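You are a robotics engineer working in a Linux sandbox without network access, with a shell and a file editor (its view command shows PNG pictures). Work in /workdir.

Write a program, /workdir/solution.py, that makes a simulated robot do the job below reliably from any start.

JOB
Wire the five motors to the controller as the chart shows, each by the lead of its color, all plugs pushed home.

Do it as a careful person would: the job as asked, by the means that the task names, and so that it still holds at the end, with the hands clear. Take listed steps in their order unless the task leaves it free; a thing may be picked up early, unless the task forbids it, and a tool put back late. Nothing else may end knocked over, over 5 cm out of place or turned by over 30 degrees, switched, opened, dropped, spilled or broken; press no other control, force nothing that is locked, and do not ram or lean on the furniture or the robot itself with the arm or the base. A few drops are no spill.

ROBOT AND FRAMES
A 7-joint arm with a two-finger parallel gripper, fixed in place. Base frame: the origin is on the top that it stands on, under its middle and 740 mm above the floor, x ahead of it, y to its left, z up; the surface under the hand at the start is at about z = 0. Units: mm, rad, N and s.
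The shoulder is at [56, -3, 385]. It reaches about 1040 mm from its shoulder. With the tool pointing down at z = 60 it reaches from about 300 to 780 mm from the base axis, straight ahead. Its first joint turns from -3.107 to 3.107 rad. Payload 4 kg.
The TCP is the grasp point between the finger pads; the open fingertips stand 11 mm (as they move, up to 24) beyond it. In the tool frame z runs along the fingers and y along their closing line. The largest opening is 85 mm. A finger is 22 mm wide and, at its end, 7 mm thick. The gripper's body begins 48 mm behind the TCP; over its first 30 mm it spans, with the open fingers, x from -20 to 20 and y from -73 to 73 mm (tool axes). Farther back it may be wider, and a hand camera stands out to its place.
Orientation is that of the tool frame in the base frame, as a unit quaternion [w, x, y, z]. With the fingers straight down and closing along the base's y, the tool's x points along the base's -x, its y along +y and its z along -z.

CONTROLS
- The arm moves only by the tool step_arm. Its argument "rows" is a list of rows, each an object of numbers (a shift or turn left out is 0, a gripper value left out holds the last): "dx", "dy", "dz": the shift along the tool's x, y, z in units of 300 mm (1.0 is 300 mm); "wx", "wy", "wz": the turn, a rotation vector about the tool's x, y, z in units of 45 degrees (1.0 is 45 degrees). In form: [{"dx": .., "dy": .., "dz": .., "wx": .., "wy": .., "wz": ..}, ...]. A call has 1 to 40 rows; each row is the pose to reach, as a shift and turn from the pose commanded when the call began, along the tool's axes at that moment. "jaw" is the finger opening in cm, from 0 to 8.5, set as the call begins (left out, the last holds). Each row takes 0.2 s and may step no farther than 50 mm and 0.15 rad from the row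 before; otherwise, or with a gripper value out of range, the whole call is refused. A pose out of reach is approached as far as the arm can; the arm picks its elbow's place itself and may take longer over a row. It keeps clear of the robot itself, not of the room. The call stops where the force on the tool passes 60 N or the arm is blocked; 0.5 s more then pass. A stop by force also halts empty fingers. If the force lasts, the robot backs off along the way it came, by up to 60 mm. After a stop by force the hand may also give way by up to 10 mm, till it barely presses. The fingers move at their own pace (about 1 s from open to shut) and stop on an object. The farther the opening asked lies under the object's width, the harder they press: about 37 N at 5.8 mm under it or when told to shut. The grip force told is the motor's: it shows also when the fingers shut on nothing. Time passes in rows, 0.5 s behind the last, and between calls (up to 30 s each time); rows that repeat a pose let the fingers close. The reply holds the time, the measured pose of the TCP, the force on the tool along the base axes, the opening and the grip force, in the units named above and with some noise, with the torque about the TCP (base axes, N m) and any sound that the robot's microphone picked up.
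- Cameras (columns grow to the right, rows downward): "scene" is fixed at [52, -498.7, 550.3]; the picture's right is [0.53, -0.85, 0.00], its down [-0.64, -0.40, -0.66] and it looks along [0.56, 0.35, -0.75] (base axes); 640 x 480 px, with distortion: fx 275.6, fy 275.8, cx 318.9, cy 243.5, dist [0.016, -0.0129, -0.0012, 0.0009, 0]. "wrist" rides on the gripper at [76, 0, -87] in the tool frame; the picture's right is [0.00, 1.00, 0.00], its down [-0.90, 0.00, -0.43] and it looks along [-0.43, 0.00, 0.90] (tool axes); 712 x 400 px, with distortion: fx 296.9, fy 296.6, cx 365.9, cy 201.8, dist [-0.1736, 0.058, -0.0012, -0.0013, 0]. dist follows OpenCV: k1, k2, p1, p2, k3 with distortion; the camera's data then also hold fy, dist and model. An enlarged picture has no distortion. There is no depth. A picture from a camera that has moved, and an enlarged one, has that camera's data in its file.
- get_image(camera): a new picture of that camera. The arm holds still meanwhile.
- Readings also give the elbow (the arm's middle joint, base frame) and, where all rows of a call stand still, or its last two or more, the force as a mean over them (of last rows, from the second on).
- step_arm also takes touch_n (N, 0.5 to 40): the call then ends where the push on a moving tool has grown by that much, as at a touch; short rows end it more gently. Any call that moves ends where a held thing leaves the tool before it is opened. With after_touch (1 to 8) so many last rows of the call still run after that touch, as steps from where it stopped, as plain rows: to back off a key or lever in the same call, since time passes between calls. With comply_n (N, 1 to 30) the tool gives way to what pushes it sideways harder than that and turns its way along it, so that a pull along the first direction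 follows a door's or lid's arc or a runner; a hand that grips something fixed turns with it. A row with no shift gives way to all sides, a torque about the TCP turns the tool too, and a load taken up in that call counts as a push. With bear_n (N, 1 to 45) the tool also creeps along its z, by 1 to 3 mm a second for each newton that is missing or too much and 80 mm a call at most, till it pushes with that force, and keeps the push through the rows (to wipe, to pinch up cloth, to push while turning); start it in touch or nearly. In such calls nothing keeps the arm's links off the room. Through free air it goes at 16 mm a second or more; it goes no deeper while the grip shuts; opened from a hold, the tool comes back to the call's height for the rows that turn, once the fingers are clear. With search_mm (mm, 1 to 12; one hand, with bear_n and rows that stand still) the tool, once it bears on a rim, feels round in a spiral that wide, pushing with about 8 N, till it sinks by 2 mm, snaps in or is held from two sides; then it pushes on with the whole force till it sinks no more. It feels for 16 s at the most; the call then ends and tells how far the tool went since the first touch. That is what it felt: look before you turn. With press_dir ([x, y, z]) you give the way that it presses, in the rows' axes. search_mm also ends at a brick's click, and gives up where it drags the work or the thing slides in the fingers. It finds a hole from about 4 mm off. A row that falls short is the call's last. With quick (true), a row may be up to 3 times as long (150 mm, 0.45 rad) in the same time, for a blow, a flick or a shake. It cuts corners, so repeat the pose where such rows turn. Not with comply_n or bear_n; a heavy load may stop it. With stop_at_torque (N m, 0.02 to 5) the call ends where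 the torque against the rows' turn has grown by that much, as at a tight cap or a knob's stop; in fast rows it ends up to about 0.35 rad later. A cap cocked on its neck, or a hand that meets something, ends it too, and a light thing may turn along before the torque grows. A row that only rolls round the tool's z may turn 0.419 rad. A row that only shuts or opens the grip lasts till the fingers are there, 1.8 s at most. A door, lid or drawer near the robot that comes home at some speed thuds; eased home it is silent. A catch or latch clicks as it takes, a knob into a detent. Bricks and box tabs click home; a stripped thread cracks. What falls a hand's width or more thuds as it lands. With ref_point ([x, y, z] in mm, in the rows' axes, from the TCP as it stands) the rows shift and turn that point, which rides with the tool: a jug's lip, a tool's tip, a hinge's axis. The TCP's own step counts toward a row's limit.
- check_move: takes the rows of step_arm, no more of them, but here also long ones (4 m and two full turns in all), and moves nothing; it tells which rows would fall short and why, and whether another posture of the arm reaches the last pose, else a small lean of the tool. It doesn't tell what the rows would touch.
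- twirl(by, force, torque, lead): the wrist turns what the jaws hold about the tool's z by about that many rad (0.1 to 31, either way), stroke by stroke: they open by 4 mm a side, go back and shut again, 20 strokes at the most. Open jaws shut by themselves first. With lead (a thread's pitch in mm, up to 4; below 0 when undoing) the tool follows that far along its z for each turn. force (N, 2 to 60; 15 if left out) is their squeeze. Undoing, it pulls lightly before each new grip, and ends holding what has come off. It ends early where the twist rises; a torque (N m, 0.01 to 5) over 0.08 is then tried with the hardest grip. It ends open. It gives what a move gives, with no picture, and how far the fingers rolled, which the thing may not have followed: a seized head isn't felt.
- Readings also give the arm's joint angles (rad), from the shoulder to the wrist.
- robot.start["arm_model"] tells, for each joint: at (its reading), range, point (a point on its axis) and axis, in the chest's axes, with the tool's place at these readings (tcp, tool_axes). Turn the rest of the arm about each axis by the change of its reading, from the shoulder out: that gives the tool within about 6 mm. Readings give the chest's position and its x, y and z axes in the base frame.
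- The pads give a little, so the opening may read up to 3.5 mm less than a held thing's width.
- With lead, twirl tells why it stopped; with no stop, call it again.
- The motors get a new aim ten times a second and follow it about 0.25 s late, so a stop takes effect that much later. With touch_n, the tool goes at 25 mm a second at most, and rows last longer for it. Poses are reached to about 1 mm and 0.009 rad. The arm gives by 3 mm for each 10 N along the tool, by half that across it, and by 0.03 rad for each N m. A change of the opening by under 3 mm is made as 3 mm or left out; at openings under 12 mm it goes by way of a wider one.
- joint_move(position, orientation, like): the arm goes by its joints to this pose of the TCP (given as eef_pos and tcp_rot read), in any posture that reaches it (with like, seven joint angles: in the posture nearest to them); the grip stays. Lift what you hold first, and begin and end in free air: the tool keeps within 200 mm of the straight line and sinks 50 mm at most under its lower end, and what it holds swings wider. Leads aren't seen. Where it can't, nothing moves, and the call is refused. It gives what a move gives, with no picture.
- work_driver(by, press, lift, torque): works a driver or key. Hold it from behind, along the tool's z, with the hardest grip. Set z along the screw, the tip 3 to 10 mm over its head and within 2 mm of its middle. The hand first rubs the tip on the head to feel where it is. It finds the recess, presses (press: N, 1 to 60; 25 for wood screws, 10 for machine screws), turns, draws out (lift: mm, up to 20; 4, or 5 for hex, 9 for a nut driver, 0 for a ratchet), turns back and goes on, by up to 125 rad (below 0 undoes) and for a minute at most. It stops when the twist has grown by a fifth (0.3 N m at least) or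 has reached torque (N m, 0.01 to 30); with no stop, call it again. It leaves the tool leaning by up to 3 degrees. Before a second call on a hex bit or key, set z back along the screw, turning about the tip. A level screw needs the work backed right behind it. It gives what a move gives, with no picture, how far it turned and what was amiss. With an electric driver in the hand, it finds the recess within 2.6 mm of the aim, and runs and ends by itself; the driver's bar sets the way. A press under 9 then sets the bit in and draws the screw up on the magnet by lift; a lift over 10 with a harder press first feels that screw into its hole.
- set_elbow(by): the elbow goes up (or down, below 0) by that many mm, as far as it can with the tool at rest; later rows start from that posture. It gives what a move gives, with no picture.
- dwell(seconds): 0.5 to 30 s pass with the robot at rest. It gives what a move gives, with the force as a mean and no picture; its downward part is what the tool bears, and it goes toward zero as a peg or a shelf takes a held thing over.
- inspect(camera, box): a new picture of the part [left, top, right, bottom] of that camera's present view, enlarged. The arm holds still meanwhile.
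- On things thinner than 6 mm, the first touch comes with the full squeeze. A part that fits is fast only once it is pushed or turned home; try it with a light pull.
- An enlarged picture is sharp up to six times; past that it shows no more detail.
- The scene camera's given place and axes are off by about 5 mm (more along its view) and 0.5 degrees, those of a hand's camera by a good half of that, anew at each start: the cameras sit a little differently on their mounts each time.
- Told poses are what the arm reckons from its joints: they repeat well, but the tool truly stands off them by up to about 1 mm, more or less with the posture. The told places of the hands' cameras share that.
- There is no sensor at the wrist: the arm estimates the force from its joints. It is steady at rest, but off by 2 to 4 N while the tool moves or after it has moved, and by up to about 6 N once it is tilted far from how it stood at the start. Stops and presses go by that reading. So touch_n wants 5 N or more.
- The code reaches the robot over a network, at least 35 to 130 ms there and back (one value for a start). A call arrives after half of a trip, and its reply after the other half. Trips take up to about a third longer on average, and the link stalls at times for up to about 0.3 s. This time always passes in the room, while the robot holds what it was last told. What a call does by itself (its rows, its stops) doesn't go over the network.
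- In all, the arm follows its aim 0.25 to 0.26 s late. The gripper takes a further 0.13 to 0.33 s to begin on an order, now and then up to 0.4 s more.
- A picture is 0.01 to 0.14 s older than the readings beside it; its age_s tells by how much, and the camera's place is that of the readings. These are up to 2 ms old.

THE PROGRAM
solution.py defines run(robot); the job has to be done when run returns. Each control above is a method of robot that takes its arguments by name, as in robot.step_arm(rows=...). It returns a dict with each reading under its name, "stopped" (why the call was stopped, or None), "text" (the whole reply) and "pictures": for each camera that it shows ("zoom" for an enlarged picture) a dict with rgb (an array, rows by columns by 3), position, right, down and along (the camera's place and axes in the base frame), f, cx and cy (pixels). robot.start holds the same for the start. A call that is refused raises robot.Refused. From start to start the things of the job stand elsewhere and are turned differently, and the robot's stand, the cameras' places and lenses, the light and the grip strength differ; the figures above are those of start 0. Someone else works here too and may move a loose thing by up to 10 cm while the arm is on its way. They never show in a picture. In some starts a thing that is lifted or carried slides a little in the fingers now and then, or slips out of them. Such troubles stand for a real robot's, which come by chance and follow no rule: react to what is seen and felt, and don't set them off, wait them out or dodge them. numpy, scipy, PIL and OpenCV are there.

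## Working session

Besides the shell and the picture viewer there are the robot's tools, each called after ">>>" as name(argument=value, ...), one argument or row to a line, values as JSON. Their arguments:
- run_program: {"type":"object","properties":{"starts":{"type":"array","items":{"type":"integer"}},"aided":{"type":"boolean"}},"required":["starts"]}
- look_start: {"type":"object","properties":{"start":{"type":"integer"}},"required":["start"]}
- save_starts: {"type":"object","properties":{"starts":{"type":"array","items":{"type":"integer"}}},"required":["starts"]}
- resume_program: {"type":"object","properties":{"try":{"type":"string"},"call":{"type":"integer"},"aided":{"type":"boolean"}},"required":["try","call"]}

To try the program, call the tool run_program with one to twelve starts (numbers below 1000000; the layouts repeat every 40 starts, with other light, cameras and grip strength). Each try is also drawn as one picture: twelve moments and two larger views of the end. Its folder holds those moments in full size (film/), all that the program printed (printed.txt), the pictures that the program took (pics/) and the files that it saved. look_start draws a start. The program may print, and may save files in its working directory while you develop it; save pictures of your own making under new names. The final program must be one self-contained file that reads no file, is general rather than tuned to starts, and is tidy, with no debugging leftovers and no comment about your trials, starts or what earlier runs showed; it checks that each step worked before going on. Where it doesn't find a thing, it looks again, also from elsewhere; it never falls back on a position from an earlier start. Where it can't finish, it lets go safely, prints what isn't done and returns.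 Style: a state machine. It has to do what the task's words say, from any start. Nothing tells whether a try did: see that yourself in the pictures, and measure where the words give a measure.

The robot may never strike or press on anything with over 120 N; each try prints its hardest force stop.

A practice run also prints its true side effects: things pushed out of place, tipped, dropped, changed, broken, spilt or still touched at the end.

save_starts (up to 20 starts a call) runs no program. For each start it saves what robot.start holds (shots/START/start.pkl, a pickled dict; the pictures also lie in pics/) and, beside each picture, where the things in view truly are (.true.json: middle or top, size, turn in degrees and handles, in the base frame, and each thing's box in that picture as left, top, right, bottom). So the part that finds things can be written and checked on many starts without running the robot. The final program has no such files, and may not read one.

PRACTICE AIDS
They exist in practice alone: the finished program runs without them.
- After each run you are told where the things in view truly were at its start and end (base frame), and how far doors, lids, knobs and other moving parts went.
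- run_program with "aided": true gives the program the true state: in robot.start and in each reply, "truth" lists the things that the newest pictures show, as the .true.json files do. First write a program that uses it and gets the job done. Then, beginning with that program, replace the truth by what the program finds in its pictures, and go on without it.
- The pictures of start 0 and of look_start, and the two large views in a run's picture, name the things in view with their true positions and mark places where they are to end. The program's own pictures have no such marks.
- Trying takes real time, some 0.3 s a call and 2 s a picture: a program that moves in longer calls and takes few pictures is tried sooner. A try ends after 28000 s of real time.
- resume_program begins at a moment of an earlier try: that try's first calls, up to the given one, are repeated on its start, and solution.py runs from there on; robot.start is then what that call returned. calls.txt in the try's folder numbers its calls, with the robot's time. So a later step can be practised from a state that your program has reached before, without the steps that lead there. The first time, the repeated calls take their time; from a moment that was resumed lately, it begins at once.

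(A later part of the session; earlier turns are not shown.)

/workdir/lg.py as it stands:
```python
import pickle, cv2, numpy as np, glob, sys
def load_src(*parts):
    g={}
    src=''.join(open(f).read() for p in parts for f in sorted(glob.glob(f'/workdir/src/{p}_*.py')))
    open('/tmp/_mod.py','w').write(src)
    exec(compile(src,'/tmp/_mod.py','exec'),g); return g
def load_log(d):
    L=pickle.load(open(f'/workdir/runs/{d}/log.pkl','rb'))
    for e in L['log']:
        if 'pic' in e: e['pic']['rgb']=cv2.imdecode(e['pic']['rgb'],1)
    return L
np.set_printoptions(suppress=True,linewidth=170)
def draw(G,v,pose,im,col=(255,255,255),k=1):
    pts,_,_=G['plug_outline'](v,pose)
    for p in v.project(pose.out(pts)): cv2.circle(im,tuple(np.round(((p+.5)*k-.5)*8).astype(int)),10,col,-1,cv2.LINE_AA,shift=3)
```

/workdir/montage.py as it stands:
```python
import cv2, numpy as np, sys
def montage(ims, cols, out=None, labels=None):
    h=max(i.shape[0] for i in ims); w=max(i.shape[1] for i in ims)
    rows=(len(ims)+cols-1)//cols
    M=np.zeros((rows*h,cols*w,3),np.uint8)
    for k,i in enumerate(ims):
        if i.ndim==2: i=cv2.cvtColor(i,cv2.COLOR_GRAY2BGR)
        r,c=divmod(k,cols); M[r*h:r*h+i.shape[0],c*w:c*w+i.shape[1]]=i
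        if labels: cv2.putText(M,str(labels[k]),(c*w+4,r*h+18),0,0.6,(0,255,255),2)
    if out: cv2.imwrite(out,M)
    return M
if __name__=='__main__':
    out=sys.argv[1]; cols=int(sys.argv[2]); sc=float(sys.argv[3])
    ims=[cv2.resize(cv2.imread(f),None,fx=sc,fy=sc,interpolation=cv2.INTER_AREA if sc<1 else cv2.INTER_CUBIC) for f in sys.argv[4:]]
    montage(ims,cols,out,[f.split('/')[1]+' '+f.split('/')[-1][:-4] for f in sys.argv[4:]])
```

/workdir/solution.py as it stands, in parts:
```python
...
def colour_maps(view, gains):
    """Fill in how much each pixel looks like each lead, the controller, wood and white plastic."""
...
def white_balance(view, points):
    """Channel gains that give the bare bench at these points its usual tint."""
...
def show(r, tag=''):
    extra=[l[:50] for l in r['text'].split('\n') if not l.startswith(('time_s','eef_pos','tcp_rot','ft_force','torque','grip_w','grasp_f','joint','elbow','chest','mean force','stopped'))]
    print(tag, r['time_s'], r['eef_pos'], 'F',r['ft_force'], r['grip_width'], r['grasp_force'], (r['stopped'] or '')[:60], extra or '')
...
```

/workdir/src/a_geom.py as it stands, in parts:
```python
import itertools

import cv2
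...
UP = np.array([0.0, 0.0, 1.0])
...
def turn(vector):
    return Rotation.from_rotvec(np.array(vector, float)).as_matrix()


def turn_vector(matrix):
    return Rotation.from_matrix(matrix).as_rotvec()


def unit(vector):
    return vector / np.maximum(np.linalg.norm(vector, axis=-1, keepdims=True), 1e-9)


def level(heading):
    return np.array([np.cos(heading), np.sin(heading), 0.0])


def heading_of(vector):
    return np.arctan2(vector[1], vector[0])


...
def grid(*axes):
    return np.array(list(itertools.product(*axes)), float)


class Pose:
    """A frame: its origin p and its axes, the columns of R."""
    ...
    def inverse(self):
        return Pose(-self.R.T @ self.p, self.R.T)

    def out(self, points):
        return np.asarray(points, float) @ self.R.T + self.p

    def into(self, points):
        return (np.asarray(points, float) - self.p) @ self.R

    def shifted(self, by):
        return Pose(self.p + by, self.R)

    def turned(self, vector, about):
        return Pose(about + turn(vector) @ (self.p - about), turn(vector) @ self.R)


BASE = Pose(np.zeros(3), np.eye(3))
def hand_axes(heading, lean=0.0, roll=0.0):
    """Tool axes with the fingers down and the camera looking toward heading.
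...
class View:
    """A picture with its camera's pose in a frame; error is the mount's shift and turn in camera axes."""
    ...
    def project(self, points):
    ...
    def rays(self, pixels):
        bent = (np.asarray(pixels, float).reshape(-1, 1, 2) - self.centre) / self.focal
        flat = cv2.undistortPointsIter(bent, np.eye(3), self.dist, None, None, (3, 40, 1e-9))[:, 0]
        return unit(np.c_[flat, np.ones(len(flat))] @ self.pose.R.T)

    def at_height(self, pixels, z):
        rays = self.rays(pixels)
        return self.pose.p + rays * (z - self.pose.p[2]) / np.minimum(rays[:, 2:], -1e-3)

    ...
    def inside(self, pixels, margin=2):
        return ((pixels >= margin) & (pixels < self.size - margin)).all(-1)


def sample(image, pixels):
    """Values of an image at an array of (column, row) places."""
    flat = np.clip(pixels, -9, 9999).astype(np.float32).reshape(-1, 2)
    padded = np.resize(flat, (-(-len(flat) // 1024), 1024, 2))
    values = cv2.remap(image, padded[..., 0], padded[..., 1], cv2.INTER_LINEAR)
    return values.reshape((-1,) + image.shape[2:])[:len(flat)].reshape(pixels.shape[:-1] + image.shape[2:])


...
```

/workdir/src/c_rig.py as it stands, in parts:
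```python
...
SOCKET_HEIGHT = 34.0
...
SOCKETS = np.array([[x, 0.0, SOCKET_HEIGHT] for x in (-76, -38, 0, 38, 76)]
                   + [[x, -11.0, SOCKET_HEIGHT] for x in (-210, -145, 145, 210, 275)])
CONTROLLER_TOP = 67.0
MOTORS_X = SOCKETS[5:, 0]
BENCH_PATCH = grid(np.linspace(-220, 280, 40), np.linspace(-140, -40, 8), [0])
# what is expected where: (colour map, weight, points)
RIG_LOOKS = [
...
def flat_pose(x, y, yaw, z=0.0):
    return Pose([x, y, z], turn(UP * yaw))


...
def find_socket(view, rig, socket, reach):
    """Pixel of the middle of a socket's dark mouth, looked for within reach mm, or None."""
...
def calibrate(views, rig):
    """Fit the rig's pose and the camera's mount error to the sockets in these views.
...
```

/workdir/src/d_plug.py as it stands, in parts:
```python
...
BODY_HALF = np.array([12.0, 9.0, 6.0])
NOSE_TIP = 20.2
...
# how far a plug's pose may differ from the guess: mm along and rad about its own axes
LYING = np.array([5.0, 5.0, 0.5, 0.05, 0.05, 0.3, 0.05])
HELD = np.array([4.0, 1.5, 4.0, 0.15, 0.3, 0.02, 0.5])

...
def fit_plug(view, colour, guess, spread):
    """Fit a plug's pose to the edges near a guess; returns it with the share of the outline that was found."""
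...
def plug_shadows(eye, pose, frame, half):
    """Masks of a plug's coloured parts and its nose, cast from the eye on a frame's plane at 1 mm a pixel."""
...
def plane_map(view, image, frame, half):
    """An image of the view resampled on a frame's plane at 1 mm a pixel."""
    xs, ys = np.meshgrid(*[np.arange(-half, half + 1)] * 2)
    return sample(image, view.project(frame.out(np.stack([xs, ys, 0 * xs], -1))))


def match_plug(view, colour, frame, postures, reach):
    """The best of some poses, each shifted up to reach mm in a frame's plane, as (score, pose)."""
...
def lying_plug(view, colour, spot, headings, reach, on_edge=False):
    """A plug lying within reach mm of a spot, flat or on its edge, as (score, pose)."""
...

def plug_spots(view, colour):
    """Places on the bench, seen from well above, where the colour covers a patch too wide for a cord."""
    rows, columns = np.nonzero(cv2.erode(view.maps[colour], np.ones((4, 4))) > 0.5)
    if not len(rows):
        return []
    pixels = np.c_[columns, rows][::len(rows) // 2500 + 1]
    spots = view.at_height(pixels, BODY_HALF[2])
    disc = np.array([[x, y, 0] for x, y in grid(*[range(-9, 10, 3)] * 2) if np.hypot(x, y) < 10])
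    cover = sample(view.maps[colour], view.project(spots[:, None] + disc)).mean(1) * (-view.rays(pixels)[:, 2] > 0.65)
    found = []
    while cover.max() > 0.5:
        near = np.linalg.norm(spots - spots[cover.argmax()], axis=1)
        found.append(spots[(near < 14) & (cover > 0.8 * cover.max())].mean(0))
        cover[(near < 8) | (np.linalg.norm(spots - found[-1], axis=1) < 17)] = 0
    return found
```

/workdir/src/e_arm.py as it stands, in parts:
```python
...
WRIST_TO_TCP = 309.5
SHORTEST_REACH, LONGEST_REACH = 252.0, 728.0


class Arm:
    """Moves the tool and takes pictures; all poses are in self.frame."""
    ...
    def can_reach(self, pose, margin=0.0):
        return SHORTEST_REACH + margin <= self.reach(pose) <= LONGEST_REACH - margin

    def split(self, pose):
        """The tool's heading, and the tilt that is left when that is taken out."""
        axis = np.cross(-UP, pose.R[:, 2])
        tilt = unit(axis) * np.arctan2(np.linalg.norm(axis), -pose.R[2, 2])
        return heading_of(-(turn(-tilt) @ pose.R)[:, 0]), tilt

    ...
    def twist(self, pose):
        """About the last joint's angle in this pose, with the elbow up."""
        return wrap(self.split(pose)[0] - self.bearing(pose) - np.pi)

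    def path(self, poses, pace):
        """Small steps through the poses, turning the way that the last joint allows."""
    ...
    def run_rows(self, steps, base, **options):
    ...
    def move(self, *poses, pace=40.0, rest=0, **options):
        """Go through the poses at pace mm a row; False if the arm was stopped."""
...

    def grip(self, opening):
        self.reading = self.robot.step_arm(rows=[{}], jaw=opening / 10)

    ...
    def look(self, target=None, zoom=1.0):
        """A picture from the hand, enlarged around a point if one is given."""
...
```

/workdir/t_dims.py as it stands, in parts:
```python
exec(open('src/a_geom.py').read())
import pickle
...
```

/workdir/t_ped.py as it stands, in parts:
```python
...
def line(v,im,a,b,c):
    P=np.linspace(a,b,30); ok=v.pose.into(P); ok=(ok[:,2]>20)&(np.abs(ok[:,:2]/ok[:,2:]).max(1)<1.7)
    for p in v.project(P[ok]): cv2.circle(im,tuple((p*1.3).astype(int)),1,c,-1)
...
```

```bash
cd /workdir && for s in 1 7 9 12 15 22 24; do grep -h "^push" runs/008_start$s/printed.txt | cut -c1-210; done; grep -h "^pull" runs/008_start7/printed.txt | cut -c1-200; python -c "
from lg import *
from montage import montage
ims=[]
for s in [1,7,12]:
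    L=load_log(f'010_start{s}'); P=[e for e in L['log'] if e['tag']=='in']
    ims+=[P[k]['pic']['rgb'][:,170:550,::-1] for k in (0,3,7,8)]
montage([cv2.resize(i,None,fx=.8,fy=.8,interpolation=cv2.INTER_AREA) for i in ims],6,'v/a.png')
"
```

```text
push -2.3:1 -0.7:1 0.1:4 1.3:6 1.8:9 2.1:11 2.3:15 2.3:18 5.2:16 8.0:17* 8.0:20 8.1:24 8.2:25 8.3:29 8.4:31 8.5:34 9.2:37 9.9:39 10.1:41 10.1:44 10.1:47 10.2:49
push -1.9:0 -0.4:1 1.1:5 2.3:8 2.7:10 2.7:14 4.2:16 7.2:14* 8.4:16 8.5:21 8.5:25 8.7:29 8.8:34 9.0:36 10.0:40 10.8:43 10.9:48 10.9:51
push -2.6:0 -0.8:1 0.1:3 1.0:5 1.4:7 1.3:9 1.6:11 1.6:14 2.1:17 2.3:20 4.3:20 4.4:23 8.3:21* 8.3:23 8.4:26 8.5:28 8.6:31 8.7:33 9.1:36 9.9:38 10.1:40 10.1:2
push -2.5:1 0.1:1 1.0:3 2.0:6 2.3:9 2.6:12 2.8:15 5.0:16 9.0:15* 9.0:19 9.0:22 9.1:25 9.2:29 9.2:32 9.4:36 9.4:39 10.7:41 11.3:44 11.3:48
push -2.9:1 -0.4:0 0.8:4 1.6:6 2.2:9 2.6:11 3.9:14 4.4:16 4.4:19 8.7:18* 8.7:22 8.8:25 8.8:29 8.9:32 9.1:36 9.2:39 9.4:41 9.9:43 10.8:46 11.2:50
push -3.1:1 -0.9:1 -0.1:4 0.6:6 1.4:10 1.7:13 2.2:16 3.7:16 3.8:20 4.0:24 8.4:21* 8.5:24 8.6:29 8.7:31 8.9:35 8.9:37 10.4:40 11.6:42 11.6:46 11.6:49
push -2.5:-1 -0.8:0 0.3:2 0.4:6 1.4:8 1.6:10 1.9:13 2.2:17 2.3:20 7.2:16* 7.7:19 7.8:22 7.8:26 7.9:28 8.0:31 8.2:35 8.6:37 9.3:38 10.6:40 10.6:43 10.7:47 10.7:50
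pull 10.9:48 10.9:43 10.9:39 10.9:34 10.9:30 10.8:26 10.7:22 10.6:18 10.5:15 10.4:11 10.3:7 10.2:4 10.0:-2 9.8:-6 9.7:-9 8.7:-12 -2.1:1*
```

View /workdir/v/a.png

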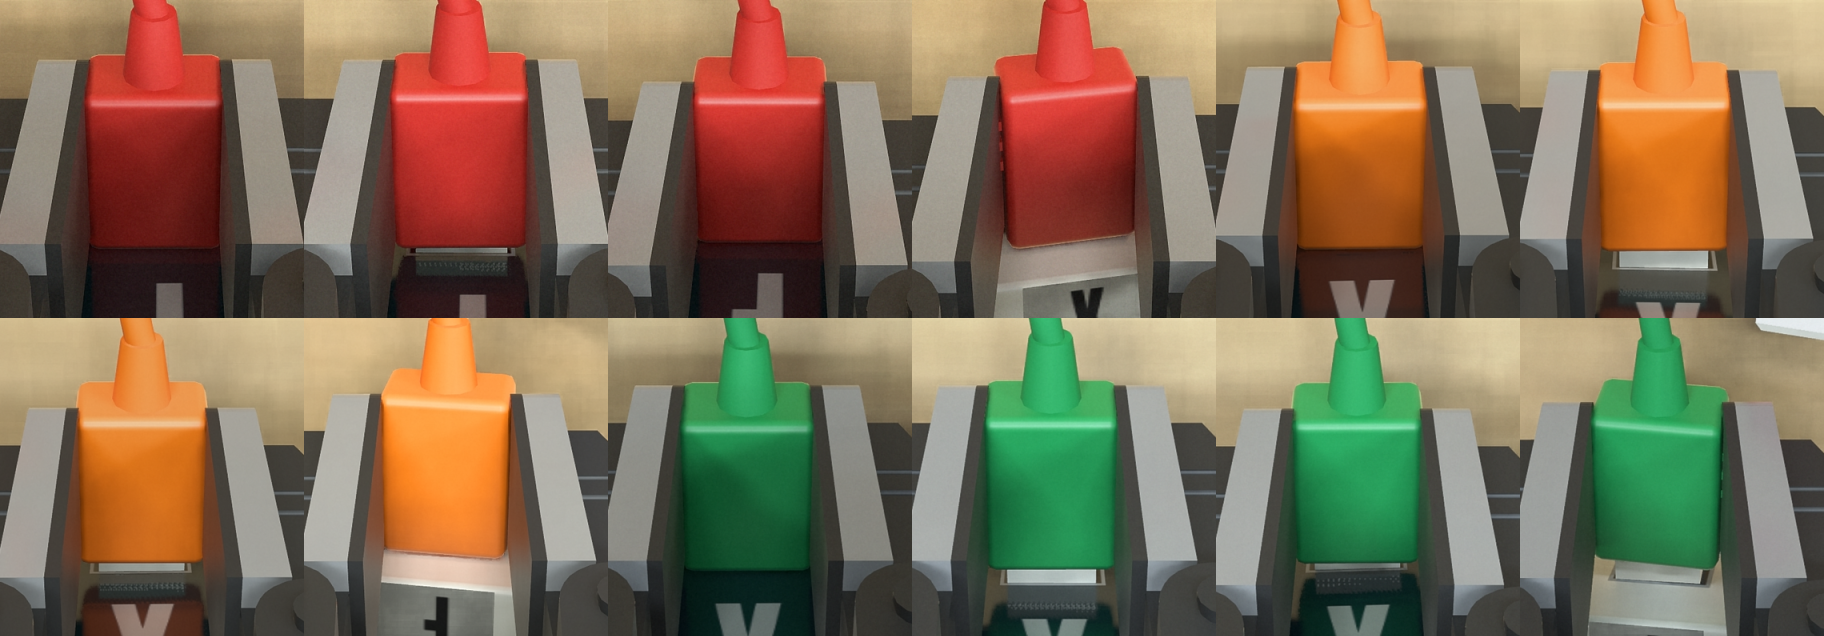

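```bash
cd /workdir && cat > src/f_plan.py <<'E'


# ---------------------------------------------------------------- what the hand must keep clear of

FINGER_END = 24.0
PLUG_OPENING = 26.0
SEATED_DEPTH = 10.5
AHEAD = np.array([0.0, 1.0, 0.0])
# boxes as (x0, x1, y0, y1, top): the rig and the chart behind it in the rig frame, the robot's stand in its own
RIG_BOXES = np.array([(-98, 98, 0, 80, CONTROLLER_TOP), (-265, 330, 0, 42, 23), (-450, 550, 85, 500, 275)]
                     + [box for x in MOTORS_X for box in ((x - 12, x + 12, -11, 0, 46), (x - 21, x + 21, 0, 42, 60),
                                                          (x - 11, x + 11, 10, 32, 86), (x - 21, x + 21, 38, 52, 126))])
STAND_BOXES = np.array([(-120, 120, -135, 260, 105), (0, 120, -60, 60, 450)])
PLUG_BOX = np.array([(-19, NOSE_TIP, -10, 10, 7)])


@functools.lru_cache
def hand_points(opening):
    """Points all over the hand and its camera in the tool frame, with some room to spare above the pads."""
    half = opening / 2
    blocks = [(-11, 11, half, half + 7, 0, FINGER_END), (-15, 15, half, half + 17, -18, 0),
              (-16, 16, half, half + 34, -40, -18), (-23, 23, 0, max(68, half + 34), -92, -44),
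              (-42, 42, 0, 46, -230, -72), (52, 102, 0, 24, -112, -62), (-66, -40, 0, 26, -160, -100),
              (40, 104, 0, 50, -220, -160)]
    points = []
    for block in np.reshape(blocks, (-1, 3, 2)):
        pitch = 7 if block[2, 0] > -50 else 15
        solid = grid(*[np.linspace(low, high, int((high - low) / pitch) + 2) for low, high in block])
        points.append(solid[((solid == block[:, 0]) | (solid == block[:, 1])).any(1)])
    points = np.concatenate(points)
    return np.r_[points, points * [1, -1, 1]]


def in_boxes(points, boxes):
    x, y, z = points[points[:, 2] < boxes[:, 4].max()].T[..., None]
    return bool(((x > boxes[:, 0]) & (x < boxes[:, 1]) & (y > boxes[:, 2]) & (y < boxes[:, 3]) & (z < boxes[:, 4])).any())


def seat_pose(socket):
    """The pose of a plug that is home in the socket with its mouth at this point."""
    return Pose(socket - SEATED_DEPTH * AHEAD, turn(UP * np.pi / 2))


def tip_height(tool):
    """How far the lowest corner of the fingertips is above the bench."""
    return tool.out(grid([-11, 11], [-PLUG_OPENING / 2 - 7, PLUG_OPENING / 2 + 7], [FINGER_END]))[:, 2].min()


def grasp_pose(handle, axes, front, height):
    """The tool over a handle, its fingertips at a height and reaching front mm along the handle."""
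    tool = Pose(handle.p, axes)
    tool = tool.shifted(axes[:, 2] * (height - tip_height(tool)) / axes[2, 2])
    reached = handle.into(tool.out([[-11, 0, FINGER_END], [11, 0, FINGER_END]]))[:, 0].max()
    return tool.shifted(handle.R[:, 0] * (front - reached))


# ---------------------------------------------------------------- what lies on the bench

CORD_LENGTH = 340.0
BENCH_DEPTH = 250.0


@dataclass
class Plug:
    """A loose plug, and how much of other cords lies beside it and across it."""
    colour: str
    pose: Pose
    score: float
    beside: float
    across: float
    seen_close: bool = False

    @classmethod
    def seen(cls, view, colour, pose, score, close=False):
        frame = flat_pose(*pose.p[:2], heading_of(pose.R[:, 0]), 2.0)
        own, lead = (plane_map(view, view.maps[name], frame, 30) for name in (colour, "lead"))
        shadow, _ = plug_shadows(view.pose.p, pose, frame, 30)
        outside = (lead > 0.6) & (cv2.dilate(shadow, np.ones((5, 5))) == 0)
        xs, ys = np.meshgrid(*[np.arange(-30, 31)] * 2)
        under_fingers = (xs > -17) & (xs < 10) & (abs(ys) > 8) & (abs(ys) < PLUG_OPENING / 2 + 9)
        on_top = (cv2.erode(shadow, np.ones((3, 3))) > 0) & (lead - own > 0.6)
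        return cls(colour, pose, score, (outside & under_fingers).sum(), on_top.sum(), close)

    @property
    def on_edge(self):
        return abs(self.pose.R[2, 1]) > 0.7

    @property
    def handle(self):
        return flat_pose(*self.pose.p[:2], heading_of(self.pose.R[:, 0]), self.pose.p[2])


class Bench:
    """The bench in front of the rig, as a row of pictures from above shows it."""

    def __init__(self, views, wanted, seated):
        self.views = views
        self.plugs = [plug for colour, count in wanted.items() for plug in self.find(colour, seated)[:count]]

    def find(self, colour, seated):
        found = []
        for view in self.views:
            taken = [seat_pose(SOCKETS[socket]).p for socket in seated if seated[socket] == colour]
            taken = view.at_height(view.project(np.array(taken)), BODY_HALF[2]) if taken else []
            for spot in plug_spots(view, colour):
                if spot[1] > (-5 if -275 < spot[0] < 340 else 80) or any(np.linalg.norm(spot - p) < 20 for p in taken):
                    continue
                score, pose = lying_plug(view, colour, spot, np.arange(24) * np.pi / 12, 7)
                if score > 0.4:
                    found.append(Plug.seen(view, colour, pose, score + 0.5 * unit(view.pose.p - spot)[2]))
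        plugs = []
        for plug in sorted(found, key=lambda plug: -plug.score):
            if all(np.linalg.norm(plug.pose.p - other.pose.p) > 16 for other in plugs):
                plugs.append(plug)
        return plugs

    def colour(self, name, points):
        """A colour map's values at points on the bench, each from the picture taken most nearly above it."""
        values, nearest = np.zeros(points.shape[:-1]), np.full(points.shape[:-1], np.inf)
        for view in self.views:
            pixels = view.project(points)
            distance = np.where(view.inside(pixels), np.linalg.norm(points - view.pose.p, axis=-1), np.inf)
            values = np.where(distance < nearest, sample(view.maps[name], pixels), values)
            nearest = np.minimum(nearest, distance)
        return values

    def cord(self, plug):
        """Places along a plug's cord as (length from the plug, pose with x toward the plug)."""
        point, heading = plug.handle.out([-22, 0, 0]) * [1, 1, 0] + 3 * UP, heading_of(-plug.pose.R[:, 0])
        bends, places, lost = np.linspace(-0.7, 0.7, 29), [], 0
        for length in np.arange(28, CORD_LENGTH - 60, 6):
            ways = np.array([level(heading + bend) for bend in bends])
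            ahead = self.colour(plug.colour, point + ways[:, None] * np.arange(3, 16)[:, None])
            scores = gaussian_filter1d(ahead.mean(1), 1.5) - 0.2 * bends ** 2
            lost = lost + 1 if scores.max() < 0.3 else 0
            if lost > 2:
                break
            heading += bends[scores.argmax()]
            point = point + 6 * level(heading)
            if ahead[scores.argmax(), :7].mean() > 0.5:
                places.append((length, flat_pose(*point[:2], heading + np.pi, 2.0)))
        return places

    def clutter(self, handle, reach, colour=None, width=0.0):
        """Square mm of cords around a handle's place, but for a strip along it and for one colour."""
        points = grid(np.arange(-reach, reach + 1, 2), np.arange(-reach, reach + 1, 2), [0])
        points = handle.out(points[np.abs(points[:, 1]) >= width]) * [1, 1, 0] + 2 * UP
        cords = self.colour("lead", points) - (self.colour(colour, points) if colour else 0)
        return 4 * int((cords > 0.6).sum())


# ---------------------------------------------------------------- what to do next

LOW, HIGH = 0.0, 5.0
# (lean, roll, cost) of grips to plug in with; a rolled hand holds the plug by two edges and reaches farther
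PLUG_GRIPS = ([(lean, 0.0, 1.5 * lean) for lean in (0.0, 0.15, 0.3, 0.45)]
              + [(0.0, side * roll, 4 * roll) for roll in (0.227, 0.28) for side in (-1, 1)])
MOVING_GRIPS = sorted(((flip, lean, roll) for flip in (0.0, np.pi) for lean in (0, -0.25, 0.25, -0.5, 0.5, -0.75)
                       for roll in (0, -0.2, 0.2, -0.4, 0.4)), key=lambda grip: abs(grip[1]) + 2 * abs(grip[2]))


@dataclass
class Plan:
    """Take a plug, or its cord, with the tool in a pose; then plug it into a socket, or else lay it down better."""
    cost: float
    plug: Plug
    tool: Pose
    socket: int = None
    along_cord: float = 0.0


class Planner:
    """Chooses poses that the arm can reach without touching anything."""

    def __init__(self, arm, wiring, seated):
        self.arm, self.wiring, self.seated = arm, wiring, seated
        self.failures = []

    def touches(self, tool, opening=PLUG_OPENING, plugs=()):
        points = tool.out(hand_points(opening))
        plugged = [box for x, y, _ in SOCKETS[list(self.seated)]
                   for box in ((x - 9, x + 9, y - 24, y, 41), (x - 5, x + 5, y - 50, y, 38))]
        return (points[:, 2].min() < -1 or in_boxes(points, np.vstack([RIG_BOXES, *plugged]))
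                or in_boxes(self.arm.frame.out(points), STAND_BOXES)
                or any(in_boxes(plug.handle.into(points), PLUG_BOX) for plug in plugs))

    def allows(self, tool, margin=4.0, plugs=()):
        return (self.arm.can_reach(tool, margin) and abs(self.arm.twist(tool)) < LARGEST_TWIST
                and not self.touches(tool, plugs=plugs))

    def allows_grasp(self, tool, others=()):
        return (self.allows(tool, plugs=others)
                and all(self.allows(tool.shifted(-back * tool.R[:, 2]), 0) for back in (20, 45, HOVER)))

    def allows_plugging(self, grip, socket, margin):
        tool = seat_pose(SOCKETS[socket]) @ grip.inverse()
        return self.allows(tool, margin) and self.allows(tool.shifted(-20 * AHEAD), 0)

    def viewpoint(self, target, height, behind, heading=np.pi / 2):
        """The tool with its camera above and behind a target, tilted about it as far as the reach demands."""
        axes = hand_axes(heading)
        upright = Pose(target + height * UP - behind * level(heading) - axes @ self.arm.mount.p, axes)
        pivot = unit(np.cross(target - self.arm.shoulder, UP))
        for angle in sorted(np.linspace(-0.8, 0.8, 33), key=abs):
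            if self.allows(upright.turned(pivot * angle, target), 12):
                return upright.turned(pivot * angle, target)
        return upright

    def route(self, goal):
        """Poses that lead to a goal over everything that is in the way."""
        here, opening = self.arm.pose, max(PLUG_OPENING, round(self.arm.opening))
        for height in (100, 140, 190, 260, 340):
            route = [pose.shifted(UP * max(0, height - pose.p[2])) for pose in (here, goal)] + [goal]
            steps = [step for step in self.arm.path(route, 25) if step.p[2] > height - 1]
            if not any(self.touches(step, opening) for step in steps):
                break
        return route

    def free_sockets(self, colour):
        return [socket for socket in self.wiring[colour] if socket not in self.seated]

    def setback(self, handle, kind):
        """What earlier failures of the same kind of move at this place add to its cost."""
        return 3.0 * sum(kind == other and np.linalg.norm(handle.p - place) < 15 for other, place in self.failures)

    def plugging_plans(self, plug, others):
        if plug.on_edge or plug.across > 25:
            return
        handle, crowded = plug.handle, plug.beside > 8
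        heading = heading_of(handle.R[:, 0])
        for socket in self.free_sockets(plug.colour):
            for (lean, roll, cost), skew, front in itertools.product(PLUG_GRIPS, (0, -0.2, 0.2), (7.5, 3.0)):
                if crowded and (roll or lean > 0.2):
                    continue
                aligned = handle.turned(UP * skew, handle.p)
                tool = grasp_pose(aligned, hand_axes(heading + skew, lean, roll), front, HIGH if crowded else LOW)
                if self.allows_plugging(tool.inverse() @ aligned, socket, 3 if roll else 8) and self.allows_grasp(tool, others):
                    cost += 1.5 * crowded + plug.across / 20 + 3 * abs(skew) + (7.5 - front) / 8
                    yield Plan(cost + self.setback(handle, "plug"), plug, tool, socket)
                    break

    def moving_plans(self, plug, others, bench):
        handles = [(0.0, plug.handle)] * int(plug.across <= 25) + bench.cord(plug)[1::2]
        for length, handle in handles:
            if length:
                cost = 6 + length / 60 + bench.clutter(handle, 18, width=6) / 25 + 3 * (handle.p[1] < 20 - BENCH_DEPTH)
                around, height = others + [plug], LOW
            else:
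                cost, around, height = 5 + (plug.beside > 8), others, HIGH if plug.beside > 8 else LOW
            cost += self.setback(handle, "move")
            for (flip, lean, roll), skew in itertools.product(MOVING_GRIPS, (0, -0.5, 0.5) if length else (0,)):
                aligned = handle.turned(UP * skew, handle.p)
                tool = grasp_pose(aligned, hand_axes(heading_of(aligned.R[:, 0]) + flip, lean, roll), 9.0, height)
                if self.allows_grasp(tool, around):
                    yield Plan(cost + abs(lean) + 4 * abs(roll) + abs(skew), plug, tool, along_cord=length)
                    break

    def order_cost(self, plan, bench):
        """What speaks against doing this now: other plugs that the wired cord would cover, long drags, twists."""
        plug, free = plan.plug, self.free_sockets(plan.plug.colour)
        if len(free) == 1:
            return 0.0
        left, right = sorted(SOCKETS[free, 0])
        cost = 8 + 1.5 * sum(left - 25 < other.pose.p[0] < right + 25 and other.pose.p[1] > -170
                             for other in bench.plugs if other.colour != plug.colour)
        for twin in bench.plugs:
            if twin.colour == plug.colour and twin is not plug and plan.socket is not None:
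                cost += max(0, np.linalg.norm(SOCKETS[plan.socket] - twin.pose.p) - 250) / 100
                cost += 0.7 * ((plug.pose.into(twin.pose.p)[1] < 0) != (SOCKETS[plan.socket, 0] == left))
        return cost

    def choose(self, bench):
        """The cheapest next move, or None."""
        def cheapest(plans):
            return min(((plan.cost + self.order_cost(plan, bench), plan) for plan in plans),
                       key=lambda item: item[0], default=(np.inf, None))

        def others(plug):
            return [other for other in bench.plugs if other is not plug and np.linalg.norm(other.pose.p - plug.pose.p) < 300]

        cost, plan = cheapest(plan for plug in bench.plugs for plan in self.plugging_plans(plug, others(plug)))
        for plug in bench.plugs:
            if self.order_cost(Plan(0, plug, None), bench) + 5 < cost:
                cost, plan = min((cost, plan), cheapest(self.moving_plans(plug, others(plug), bench)), key=lambda item: item[0])
        return plan

    def resting_place(self, plan, grip, bench):
        """The tool's pose for laying down what it holds (grip, in the tool frame), clear and within easy reach."""
        colour, length = plan.plug.colour, plan.along_cord
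        free = SOCKETS[self.free_sockets(colour)]
        anchors = [SOCKETS[socket] for socket in self.wiring[colour] if socket in self.seated]
        held = self.arm.pose @ grip
        headings = np.pi / 2 + np.array([0, -0.7, 0.7]) if length < 70 else [heading_of(held.R[:, 0])]
        places = []
        for x, y, heading in grid(range(-240, 320, 20), range(-190 if anchors else -140, -69, 20), headings):
            handle = flat_pose(x, y, heading, (2.0 if length else BODY_HALF[2]))
            plug = handle.shifted(handle.R[:, 0] * min(length, 70))
            if plug.p[1] < -65 and all(np.linalg.norm(handle.p - p) < CORD_LENGTH - 60 - length for p in anchors):
                reach = np.linalg.norm((plug.p - self.arm.shoulder)[:2])
                places.append((max(0, abs(reach - 490) - 130) / 15 + np.linalg.norm(free - plug.p, axis=1).min() / 200
                               + np.linalg.norm(handle.p - held.p) / 250 + abs(heading - np.pi / 2) / 2
                               + 4 * (np.linalg.norm((handle.p - held.p)[:2]) < 40) + self.setback(plug, "plug"), handle, plug))
        best = (np.inf, None)
        for cost, handle, plug in sorted(places, key=lambda place: place[0]):
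            if cost > best[0]:
                break
            cost += bench.clutter(plug, 28, colour) / 30
            tool = handle @ grip.inverse()
            tool = tool.shifted(UP * max(0, -tip_height(tool)))
            if cost < best[0] and self.allows_grasp(tool, [other for other in bench.plugs if other is not plan.plug]):
                best = (cost, tool)
        return best[1]
E
cat > src/h_job.py <<'E'


# ---------------------------------------------------------------- the job

MOST_GRASPS = 45
PUSH_FORCE = 30.0


class Job:
    """The state machine: each state is a method that returns the next one."""

    def __init__(self, robot):
        self.robot = robot
        self.arm = Arm(robot)
        self.rig = None
        self.wiring = {}
        self.seated = {}
        self.planner = Planner(self.arm, self.wiring, self.seated)
        self.bench = self.plan = self.grip = self.socket = None
        self.grasps = self.pushes = self.vain_surveys = 0
        self.presses = Counter()
        self.checked = set()

    def run(self):
        state = self.find_rig
        while state:
            state = state()

    # ---- helpers

    def go(self, goal, **options):
        """Travel to a pose over everything in the way; False if the tool didn't get there."""
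        for _ in range(2):
            self.arm.move(*self.planner.route(goal), rest=1, **options)
            if self.arm.is_at(goal):
                return True
        return False

    def withdraw(self):
        """Let go, and draw the fingers back along themselves."""
        self.arm.grip(PLUG_OPENING + 1)
        here = self.arm.pose
        self.arm.move(here.shifted(-25 * here.R[:, 2]), here.shifted(-25 * here.R[:, 2] + 35 * UP), pace=15)

    def failed(self):
        plan = self.plan
        place = plan.tool.out([0, 0, 20]) if plan.along_cord else plan.plug.pose.p
        self.planner.failures.append(("move" if plan.socket is None else "plug", place))

    def measure_grip(self):
        """Find the plug between the fingers anew; returns the picture, or None if it isn't there."""
        arm, colour = self.arm, self.plan.plug.colour
        if not 16 < arm.opening < 21:
            return None
        guess = arm.pose @ self.grip
        view = arm.look(guess.out([4, 0, 0]), 3.4)
        pose, found = held_plug(view, colour, guess)
        if found < 0.6:
            return None
        self.grip = arm.pose.inverse() @ pose
        return view

    def seat_gap(self, socket):
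        """By how many mm the plug stands out of a socket, or None if there is none in it."""
        seat = seat_pose(SOCKETS[socket])
        self.go(self.planner.viewpoint(seat.p, 175, 65))
        view = self.arm.look(seat.p, 3.0)
        colour = self.seated[socket]
        score, pose = match_plug(view, colour, seat, [BASE], 10)
        pose, found = fit_plug(view, colour, pose, SEATED)
        offset = seat.into(pose.p)
        return -offset[0] if score > 0.6 and found > 0.45 and abs(offset[1]) < 4 else None

    # ---- getting to know the place

    def find_rig(self):
        arm = self.arm
        guesses = [guess for picture in self.robot.start["pictures"].values()
                   for guess in find_rig(colour_maps(View(picture), np.ones(3)))]
        here = arm.pose
        arm.move(here.shifted(UP * max(0, 340 - here.p[2])))
        lookouts = [Pose(rig.out([30, -50, 340]), hand_axes(heading_of(rig.R[:, 1])))
                    for score, rig in sorted(guesses, key=lambda guess: -guess[0])[:1] if score > SURE_RIG]
        bearing = arm.bearing(arm.pose)
        for swing in (0, 0.7, -0.7, 1.4, -1.4, 2.1, -2.1):
            way = bearing * (1 - min(1, abs(swing))) + swing
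            lookouts += [Pose(arm.shoulder * [1, 1, 0] + 430 * level(way) + 400 * UP, hand_axes(way + np.pi + side))
                         for side in (-1.2, 1.2)]
        for lookout in lookouts:
            arm.move(lookout, rest=1)
            view = arm.look()
            for score, self.rig in find_rig(view)[:1]:
                if score > SURE_RIG and self.calibrated():
                    return self.read_chart
        print("Not done: the controller and the motors were not found.")
        return None

    def calibrated(self):
        """Look at the sockets from several sides, and work in the rig's frame if they are where it has them."""
        arm = self.arm

        def at(x, y, z, swing=0.0):
            return Pose(self.rig.out([x, y, z]), hand_axes(heading_of(self.rig.R[:, 1]) + swing))

        arm.move(at(30, -70, max(340, arm.pose.p[2])), at(30, -40, 250), rest=1)
        view = arm.look()
        score, self.rig = (find_rig(view) + [(0, None)])[0]
        if score > SURE_RIG:
            arm.gains = white_balance(view, self.rig.out(BENCH_PATCH))
            views = []
            for swing, distance, z in ((0, 110, 150), (-0.6, 75, 80), (0, 60, 75), (0.6, 75, 80)):
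                arm.move(at(distance * np.sin(swing), -distance * np.cos(swing), z, swing), rest=2)
                views.append(arm.look(self.rig.out(SOCKETS[2]), 2.5))
            rig, error, agreeing = calibrate(views, self.rig)
            if agreeing >= 9:
                arm.frame, arm.camera_error = rig, error
                return True
        arm.move(arm.pose.shifted(UP * (400 - arm.pose.p[2])))
        return False

    def read_chart(self):
        self.wiring.update({colour: (row, 5 + row) for row, colour in enumerate(("red", "green", "blue", "yellow", "orange"))})
        self.arm.grip(PLUG_OPENING)
        return self.survey

    # ---- choosing

    def survey(self):
        """Look over the bench; after a look in vain, from other places."""
        if len(self.seated) == len(SOCKETS):
            return self.check_all
        shift, height, behind = SURVEY_VARIANTS[self.vain_surveys]
        spots = [np.array([x + shift, -135, 0]) for x in (-200, 40, 280)]
        views = []
        for spot in spots if self.arm.pose.p[0] < 40 else spots[::-1]:
            self.go(self.planner.viewpoint(spot, height, behind))
            views.append(self.arm.look())
        wanted = {colour: len(self.planner.free_sockets(colour)) for colour in self.wiring}
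        self.bench = Bench(views, {colour: count for colour, count in wanted.items() if count}, self.seated)
        return self.choose

    def choose(self):
        if self.grasps >= MOST_GRASPS:
            return self.leave
        self.plan = self.planner.choose(self.bench)
        if self.plan is None:
            self.vain_surveys += 1
            return self.survey if self.vain_surveys < len(SURVEY_VARIANTS) else self.leave
        tool = self.plan.tool
        if not self.go(tool.shifted(-HOVER * tool.R[:, 2])):
            self.grasps += 1
            self.failed()
            return self.choose
        return self.grasp if self.plan.plug.seen_close or self.plan.along_cord else self.look_closely

    def look_closely(self):
        """See exactly how the chosen plug lies now, and what is next to it."""
        old = self.plan.plug
        view = self.arm.look(old.pose.p, 2.4)
        score, pose = max((lying_plug(view, old.colour, old.pose.p, np.arange(24) * np.pi / 12, 12, on_edge)
                           for on_edge in (False, True)), key=lambda item: item[0])
        if score < 0.5:
            self.grasps += 1
            self.failed()
            return self.survey
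        self.bench.plugs = [Plug.seen(view, old.colour, pose, score, close=True) if plug is old else plug
                            for plug in self.bench.plugs]
        return self.choose

    # ---- handling

    def grasp(self):
        arm, plan = self.arm, self.plan
        self.grasps += 1
        self.vain_surveys = self.pushes = 0
        tool, down = plan.tool, plan.tool.R[:, 2]
        low = tip_height(tool) < HIGH / 2
        arm.move(tool.shifted(-20 * down), pace=15, rest=1)
        touched = not arm.move(tool.shifted(4 * low * down), pace=2.5, rest=1, touch_n=6)
        height = tip_height(arm.pose)
        if height > (16 if plan.along_cord else HIGH + 2):
            self.failed()
            self.withdraw()
            return self.survey
        if touched and height > 2 and not plan.along_cord:
            arm.move(arm.pose.shifted(UP))
        arm.grip(0)
        if plan.along_cord:
            handle = flat_pose(*arm.pose.out([0, 0, 22])[:2], heading_of(plan.cord_way), 2.0)
        else:
            handle = plan.plug.pose.shifted(UP * height * (touched and height < 2))
        self.grip = between_pads(arm.pose.inverse() @ handle, rolled=abs(tool.R[2, 1]) > 0.1)
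        if not plan.along_cord and arm.opening < 9:
            self.failed()
            self.withdraw()
            return self.survey
        arm.move(arm.pose.shifted(-20 * down), arm.pose.shifted(-20 * down + 40 * UP), pace=15, rest=1)
        if plan.socket is None:
            self.failed()
            return self.lay_down
        self.socket = plan.socket
        return self.carry if self.grip_is_good() else self.lay_down

    def grip_is_good(self):
        good = self.measure_grip() is not None and self.planner.allows_plugging(self.grip, self.socket, -2)
        if not good:
            self.failed()
        return good

    def carry(self):
        """Bring the plug to just before its socket."""
        seat = seat_pose(SOCKETS[self.socket]) @ self.grip.inverse()
        self.go(seat.shifted(-45 * AHEAD + 35 * UP), pace=25)
        self.arm.move(seat.shifted(-STANDOFF * AHEAD - 10 * AHEAD), seat.shifted(-STANDOFF * AHEAD), pace=12, rest=2)
        return self.push

    def push(self):
        """Line the nose up with the socket's mouth as one picture shows both, and push till it snaps."""
        arm, mouth = self.arm, SOCKETS[self.socket]
        view = self.measure_grip()
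        if view is None or self.pushes == len(PUSH_OFFSETS) or not self.planner.allows_plugging(self.grip, self.socket, -2):
            self.failed()
            arm.move(arm.pose.shifted(-20 * AHEAD), pace=12)
            return self.lay_down
        pixel = find_socket(view, BASE, mouth, 3)
        if pixel is not None:
            ray = view.rays(pixel)[0]
            mouth = view.pose.p + ray * (ray @ (mouth - view.pose.p))
        seat = seat_pose(mouth + PUSH_OFFSETS[self.pushes]) @ self.grip.inverse()
        self.pushes += 1
        arm.move(seat.shifted(-STANDOFF * AHEAD), seat.shifted(-12 * AHEAD), pace=4, rest=2)
        arm.move(seat.shifted(35 * AHEAD), pace=2, touch_n=PUSH_FORCE)
        snapped = "snap" in arm.reading["text"]
        arm.relax(AHEAD)
        if snapped or (seat.p - arm.pose.p) @ AHEAD < 4.5:
            self.seated[self.socket] = self.plan.plug.colour
            self.checked.clear()
            self.withdraw()
            return self.check_seat if snapped else self.press_home
        arm.move(seat.shifted(-STANDOFF * AHEAD), pace=4, rest=2)
        return self.push

    def lay_down(self):
        arm = self.arm
        if self.plan.along_cord or arm.opening > 1:
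            place = self.planner.resting_place(self.plan, self.grip, self.bench) or self.plan.tool
            self.go(place.shifted(50 * UP), pace=25)
            arm.move(place.shifted(18 * UP), pace=15)
            arm.move(place.shifted(0.5 * UP), pace=3, touch_n=6)
        self.withdraw()
        return self.survey

    # ---- making sure

    def check_seat(self):
        gap = self.seat_gap(self.socket)
        if gap is None:
            del self.seated[self.socket]
        elif gap > LARGEST_GAP and self.presses[self.socket] < 3:
            return self.press_home
        else:
            self.checked.add(self.socket)
        return self.survey

    def press_home(self):
        """Push on the back of a plug that is part way in, with the fingers astride its boot."""
        arm, socket = self.arm, self.socket
        self.presses[socket] += 1
        gap = self.seat_gap(socket)
        if gap is None:
            return self.check_seat
        back = seat_pose(SOCKETS[socket]).shifted(-(gap + BODY_HALF[0] + 4) * AHEAD)
        tools = (grasp_pose(back, hand_axes(np.pi / 2, lean, roll), 0.0, SOCKET_HEIGHT - 6 - 18 * abs(roll))
                 for lean, roll, _ in PLUG_GRIPS)
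        tool = next((tool for tool in tools if arm.can_reach(tool, 2)), None)
        if tool is not None:
            self.go(tool.shifted(40 * UP))
            arm.grip(13)
            if arm.move(tool.shifted(-15 * tool.R[:, 2]), tool, pace=3, touch_n=8):
                arm.grip(9)
                arm.move(tool.shifted(60 * AHEAD), pace=2, touch_n=38)
                arm.relax(AHEAD)
                arm.move(arm.pose.shifted(-2 * AHEAD))
            self.withdraw()
            self.checked.clear()
        return self.check_seat

    def check_all(self):
        """Look at every plug once more after the last one was handled."""
        unchecked = [socket for socket in self.seated if socket not in self.checked]
        if not unchecked:
            return self.leave
        self.socket = min(unchecked, key=lambda socket: abs(SOCKETS[socket, 0] - self.arm.pose.p[0]))
        return self.check_seat

    def leave(self):
        self.go(self.planner.viewpoint(np.array([30.0, -135, 0]), 380, 60))
        for colour, sockets in self.wiring.items():
            for socket, end in zip(sockets, ("controller", "motor")):
                if socket not in self.seated:
                    print(f"Not done: the {colour} lead is not plugged into the {end}.")
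        return None


def run(robot):
    Job(robot).run()
E
python - <<'E'
s=open('src/a_geom.py').read()
s=s.replace("import itertools\n","import functools\nimport itertools\nfrom collections import Counter\nfrom dataclasses import dataclass\n")
open('src/a_geom.py','w').write(s)
s=open('src/c_rig.py').read()
s=s.replace("# what is expected where","SURE_RIG = 3.0\n# what is expected where")
open('src/c_rig.py','w').write(s)
s=open('src/d_plug.py').read()
s=s.replace("""LYING = np.array([5.0, 5.0, 0.5, 0.05, 0.05, 0.3, 0.05])
HELD = np.array([4.0, 1.5, 4.0, 0.15, 0.3, 0.02, 0.5])""","""LYING = np.array([5.0, 5.0, 0.5, 0.06, 0.06, 0.3, 0.05])
HELD = np.array([1.5, 1.2, 0.6, 0.06, 0.03, 0.02, 0.5])
SLIPPED = np.array([4.0, 1.5, 4.0, 0.15, 0.3, 0.02, 0.5])
SEATED = np.array([4.0, 2.0, 0.2, 0.02, 0.02, 0.03, 0.05])""")
s=s.replace('''def plug_spots(''','''def held_plug(view, colour, guess):
    """The pose of the plug between the fingers and the share of its outline found; it may have slid or tipped."""
    pose, found = fit_plug(view, colour, guess, HELD)
    if found < 0.8:
        for pitch in (0, -0.2, 0.2, -0.45, 0.45):
            _, start = match_plug(view, colour, guess, [Pose(np.zeros(3), turn([0, pitch, 0]))], 12)
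            other, share = fit_plug(view, colour, start, SLIPPED)
            if share > found + 0.04:
                pose, found = other, share
    return pose, found


def between_pads(grip, rolled):
    """A pose in the tool frame as the closing pads leave it: centred, and square to them unless held by its edges."""
    along = unit(grip.R[:, 0] * [1, 0, 1])
    across = grip.R[:, 1] if rolled else np.round(grip.R[:, 1] * [0, 1, 0])
    if not across.any():
        across = np.cross(np.round(grip.R[:, 2] * [0, 1, 0]), along)
    upward = unit(np.cross(along, across))
    return Pose(grip.p * [1, 0, 1], np.column_stack([along, np.cross(upward, along), upward]))


def plug_spots(''')
open('src/d_plug.py','w').write(s)
s=open('src/e_arm.py').read()
s=s.replace("SHORTEST_REACH, LONGEST_REACH = 252.0, 728.0","SHORTEST_REACH, LONGEST_REACH = 252.0, 728.0\nLARGEST_TWIST = 2.9")
s=s.replace('''    def grip(self''','''    def is_at(self, pose):
        return np.linalg.norm(self.pose.p - pose.p) < 4 and np.linalg.norm(turn_vector(self.pose.R.T @ pose.R)) < 0.05

    def relax(self, way):
        """Ease off until the tool no longer pushes this way."""
        for _ in range(4):
            push = -self.force @ way
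            if push < 5:
                break
            self.run_rows([self.pose.shifted(-0.55 * push * way)] * 2, self.pose)

    def grip(self''')
open('src/e_arm.py','w').write(s)
s=open('src/f_plan.py').read()
s=s.replace("LOW, HIGH = 0.0, 5.0\n","LOW, HIGH = 0.0, 5.0\nHOVER = 75.0\n")
s=s.replace("    along_cord: float = 0.0\n","    along_cord: float = 0.0\n    cord_way: np.ndarray = None\n")
s=s.replace("plug, tool, along_cord=length)","plug, tool, None, length, aligned.R[:, 0])")
s=s.replace("@dataclass\n","@dataclass(eq=False)\n")
open('src/f_plan.py','w').write(s)
s=open('src/h_job.py').read()
s=s.replace("PUSH_FORCE = 30.0\n","""PUSH_FORCE = 30.0
STANDOFF = 18.0
LARGEST_GAP = 1.5
PUSH_OFFSETS = [UP * z for z in (0, 1.2, -1.2, 0)]
SURVEY_VARIANTS = [(0, 330, 80), (-80, 280, 110), (80, 280, 40), (0, 420, 100)]
""")
open('src/h_job.py','w').write(s)
E
cat > dev_job.py <<'E'


# ---- dev only
import pickle, time as _time
LOG=[]; OUT=[]
def P(*a): OUT.append(' '.join(str(x) for x in a))
def V(a,n=0): return '['+' '.join(('%.'+str(n)+'f')%x for x in np.ravel(a))+']'
class Rec:
    def __init__(s,robot): s.r=robot; s.start=robot.start; s.Refused=robot.Refused; s.job=None; s.tag=''; s.n=0
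    def __getattr__(s,n):
        f=getattr(s.r,n)
        def g(**kw):
            r=f(**kw); s.n+=1; arm=s.job.arm
            if n in('inspect','get_image'):
                for k,p in r['pictures'].items():
                    q=dict(p); q['rgb']=cv2.imencode('.png',p['rgb'])[1]
                    P('    pic',len(LOG))
                    LOG.append(dict(tag=s.tag,cam=kw['camera'],pic=q,truth=r.get('truth'),err=arm.camera_error.copy(),gains=arm.gains.copy(),tool=(arm.pose.p,arm.pose.R),frame=(arm.frame.p,arm.frame.R),jaw=arm.opening,seated=dict(s.job.seated),
                        colour=s.job.plan.plug.colour if s.job.plan else None,socket=s.job.socket,grip=(s.job.grip.p,s.job.grip.R) if s.job.grip else None))
            else:
                heard=[l for l in r['text'].split('\n') if l.startswith('heard')]
                if r.get('stopped') or heard:
                    P('    #%d'%s.n,V(arm.frame.into(r['eef_pos']),1),'F',V(np.array(r['ft_force'])@arm.frame.R),r['grip_width'],(r['stopped'] or '')[:110],*heard)
            return r
        return g
def _grip(g): return V(g.p,1)+V(np.degrees(turn_vector(np.diag([-1,1,-1.])@g.R)),1)
def _wrap(name,show):
    f=globals()[name]
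    def g(*a,**k):
        r=f(*a,**k); show(a,r); return r
    globals()[name]=g
def run(robot):
    rec=Rec(robot); job=Job(rec); rec.job=job; arm=job.arm; state=job.find_rig; line=[]; t0=_time.process_time()
    _wrap('held_plug',lambda a,r:P('    held',_grip(arm.pose.inverse()@r[0]),'%.2f'%r[1],arm.opening,'prior',_grip(arm.pose.inverse()@a[2])))
    _wrap('find_socket',lambda a,r:a[1] is BASE and P('    socket',None if r is None else V(a[0].pose.p+a[0].rays(r)[0]*(a[0].rays(r)[0]@(a[2]-a[0].pose.p))-a[2],1)))
    sg=job.seat_gap
    def seat_gap(s):
        g=sg(s); P('    gap',s,g if g is None else '%.1f'%g); return g
    job.seat_gap=seat_gap
    try:
        while state:
            name=state.__name__; rec.tag=name; P('%s #%d t=%.0f'%(name,rec.n,arm.reading['time_s']))
            state=state(); nxt=state.__name__ if state else ''
            if name=='find_rig': P('    shoulder',V(arm.shoulder),'err',V(arm.camera_error[:3],1))
            if name=='survey' and nxt=='choose': P('   ',*['%s%s%d/%.1f/%d/%d'%(p.colour[0],V(p.pose.p[:2]),np.degrees(heading_of(p.pose.R[:,0])),p.score,p.beside,p.across) for p in job.bench.plugs])
            if name=='choose' and job.plan:
                p=job.plan; h,t=arm.split(p.tool); P('    plan',p.plug.colour,V(p.plug.pose.p,1),'hd %d'%np.degrees(heading_of(p.plug.pose.R[:,0])),'edge'*int(p.plug.on_edge),'b%d a%d'%(p.plug.beside,p.plug.across),'sock',p.socket,'cord',p.along_cord,'cost %.1f'%p.cost,'lean/roll',V(np.degrees(np.arcsin([-p.tool.R[2,0],p.tool.R[2,1]]))),'tip %.0f reach %.0f'%(tip_height(p.tool),arm.reach(p.tool)))
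            if name=='grasp': p=job.plan; line.append(p.plug.colour[0]+(str(p.socket) if p.socket is not None else 'C' if p.along_cord else 'M')+('' if nxt=='carry' or p.socket is None and nxt=='lay_down' else '!'))
            if name=='push' and nxt!='check_seat': line[-1]+={'push':'+','lay_down':'v','press_home':''}.get(nxt,'?')
            if name=='press_home': line.append('P%d'%job.socket)
            if name=='look_closely' and nxt=='survey': line.append('?')
    finally:
        print(' '.join(line),'| seated',len(job.seated),'cpu %.0f'%(_time.process_time()-t0))
        open('trace.txt','w').write('\n'.join(OUT)); pickle.dump(dict(log=LOG),open('log.pkl','wb'))
E
cat > build.sh <<'E'
cd /workdir; if [ "$1" = final ]; then cat src/[a-z]_*.py > solution.py; python chk.py -u; else cat src/[a-z]_*.py dev_job.py > solution.py; python chk.py; fi
E
sh build.sh
```

```text
ok 1307 lines
```

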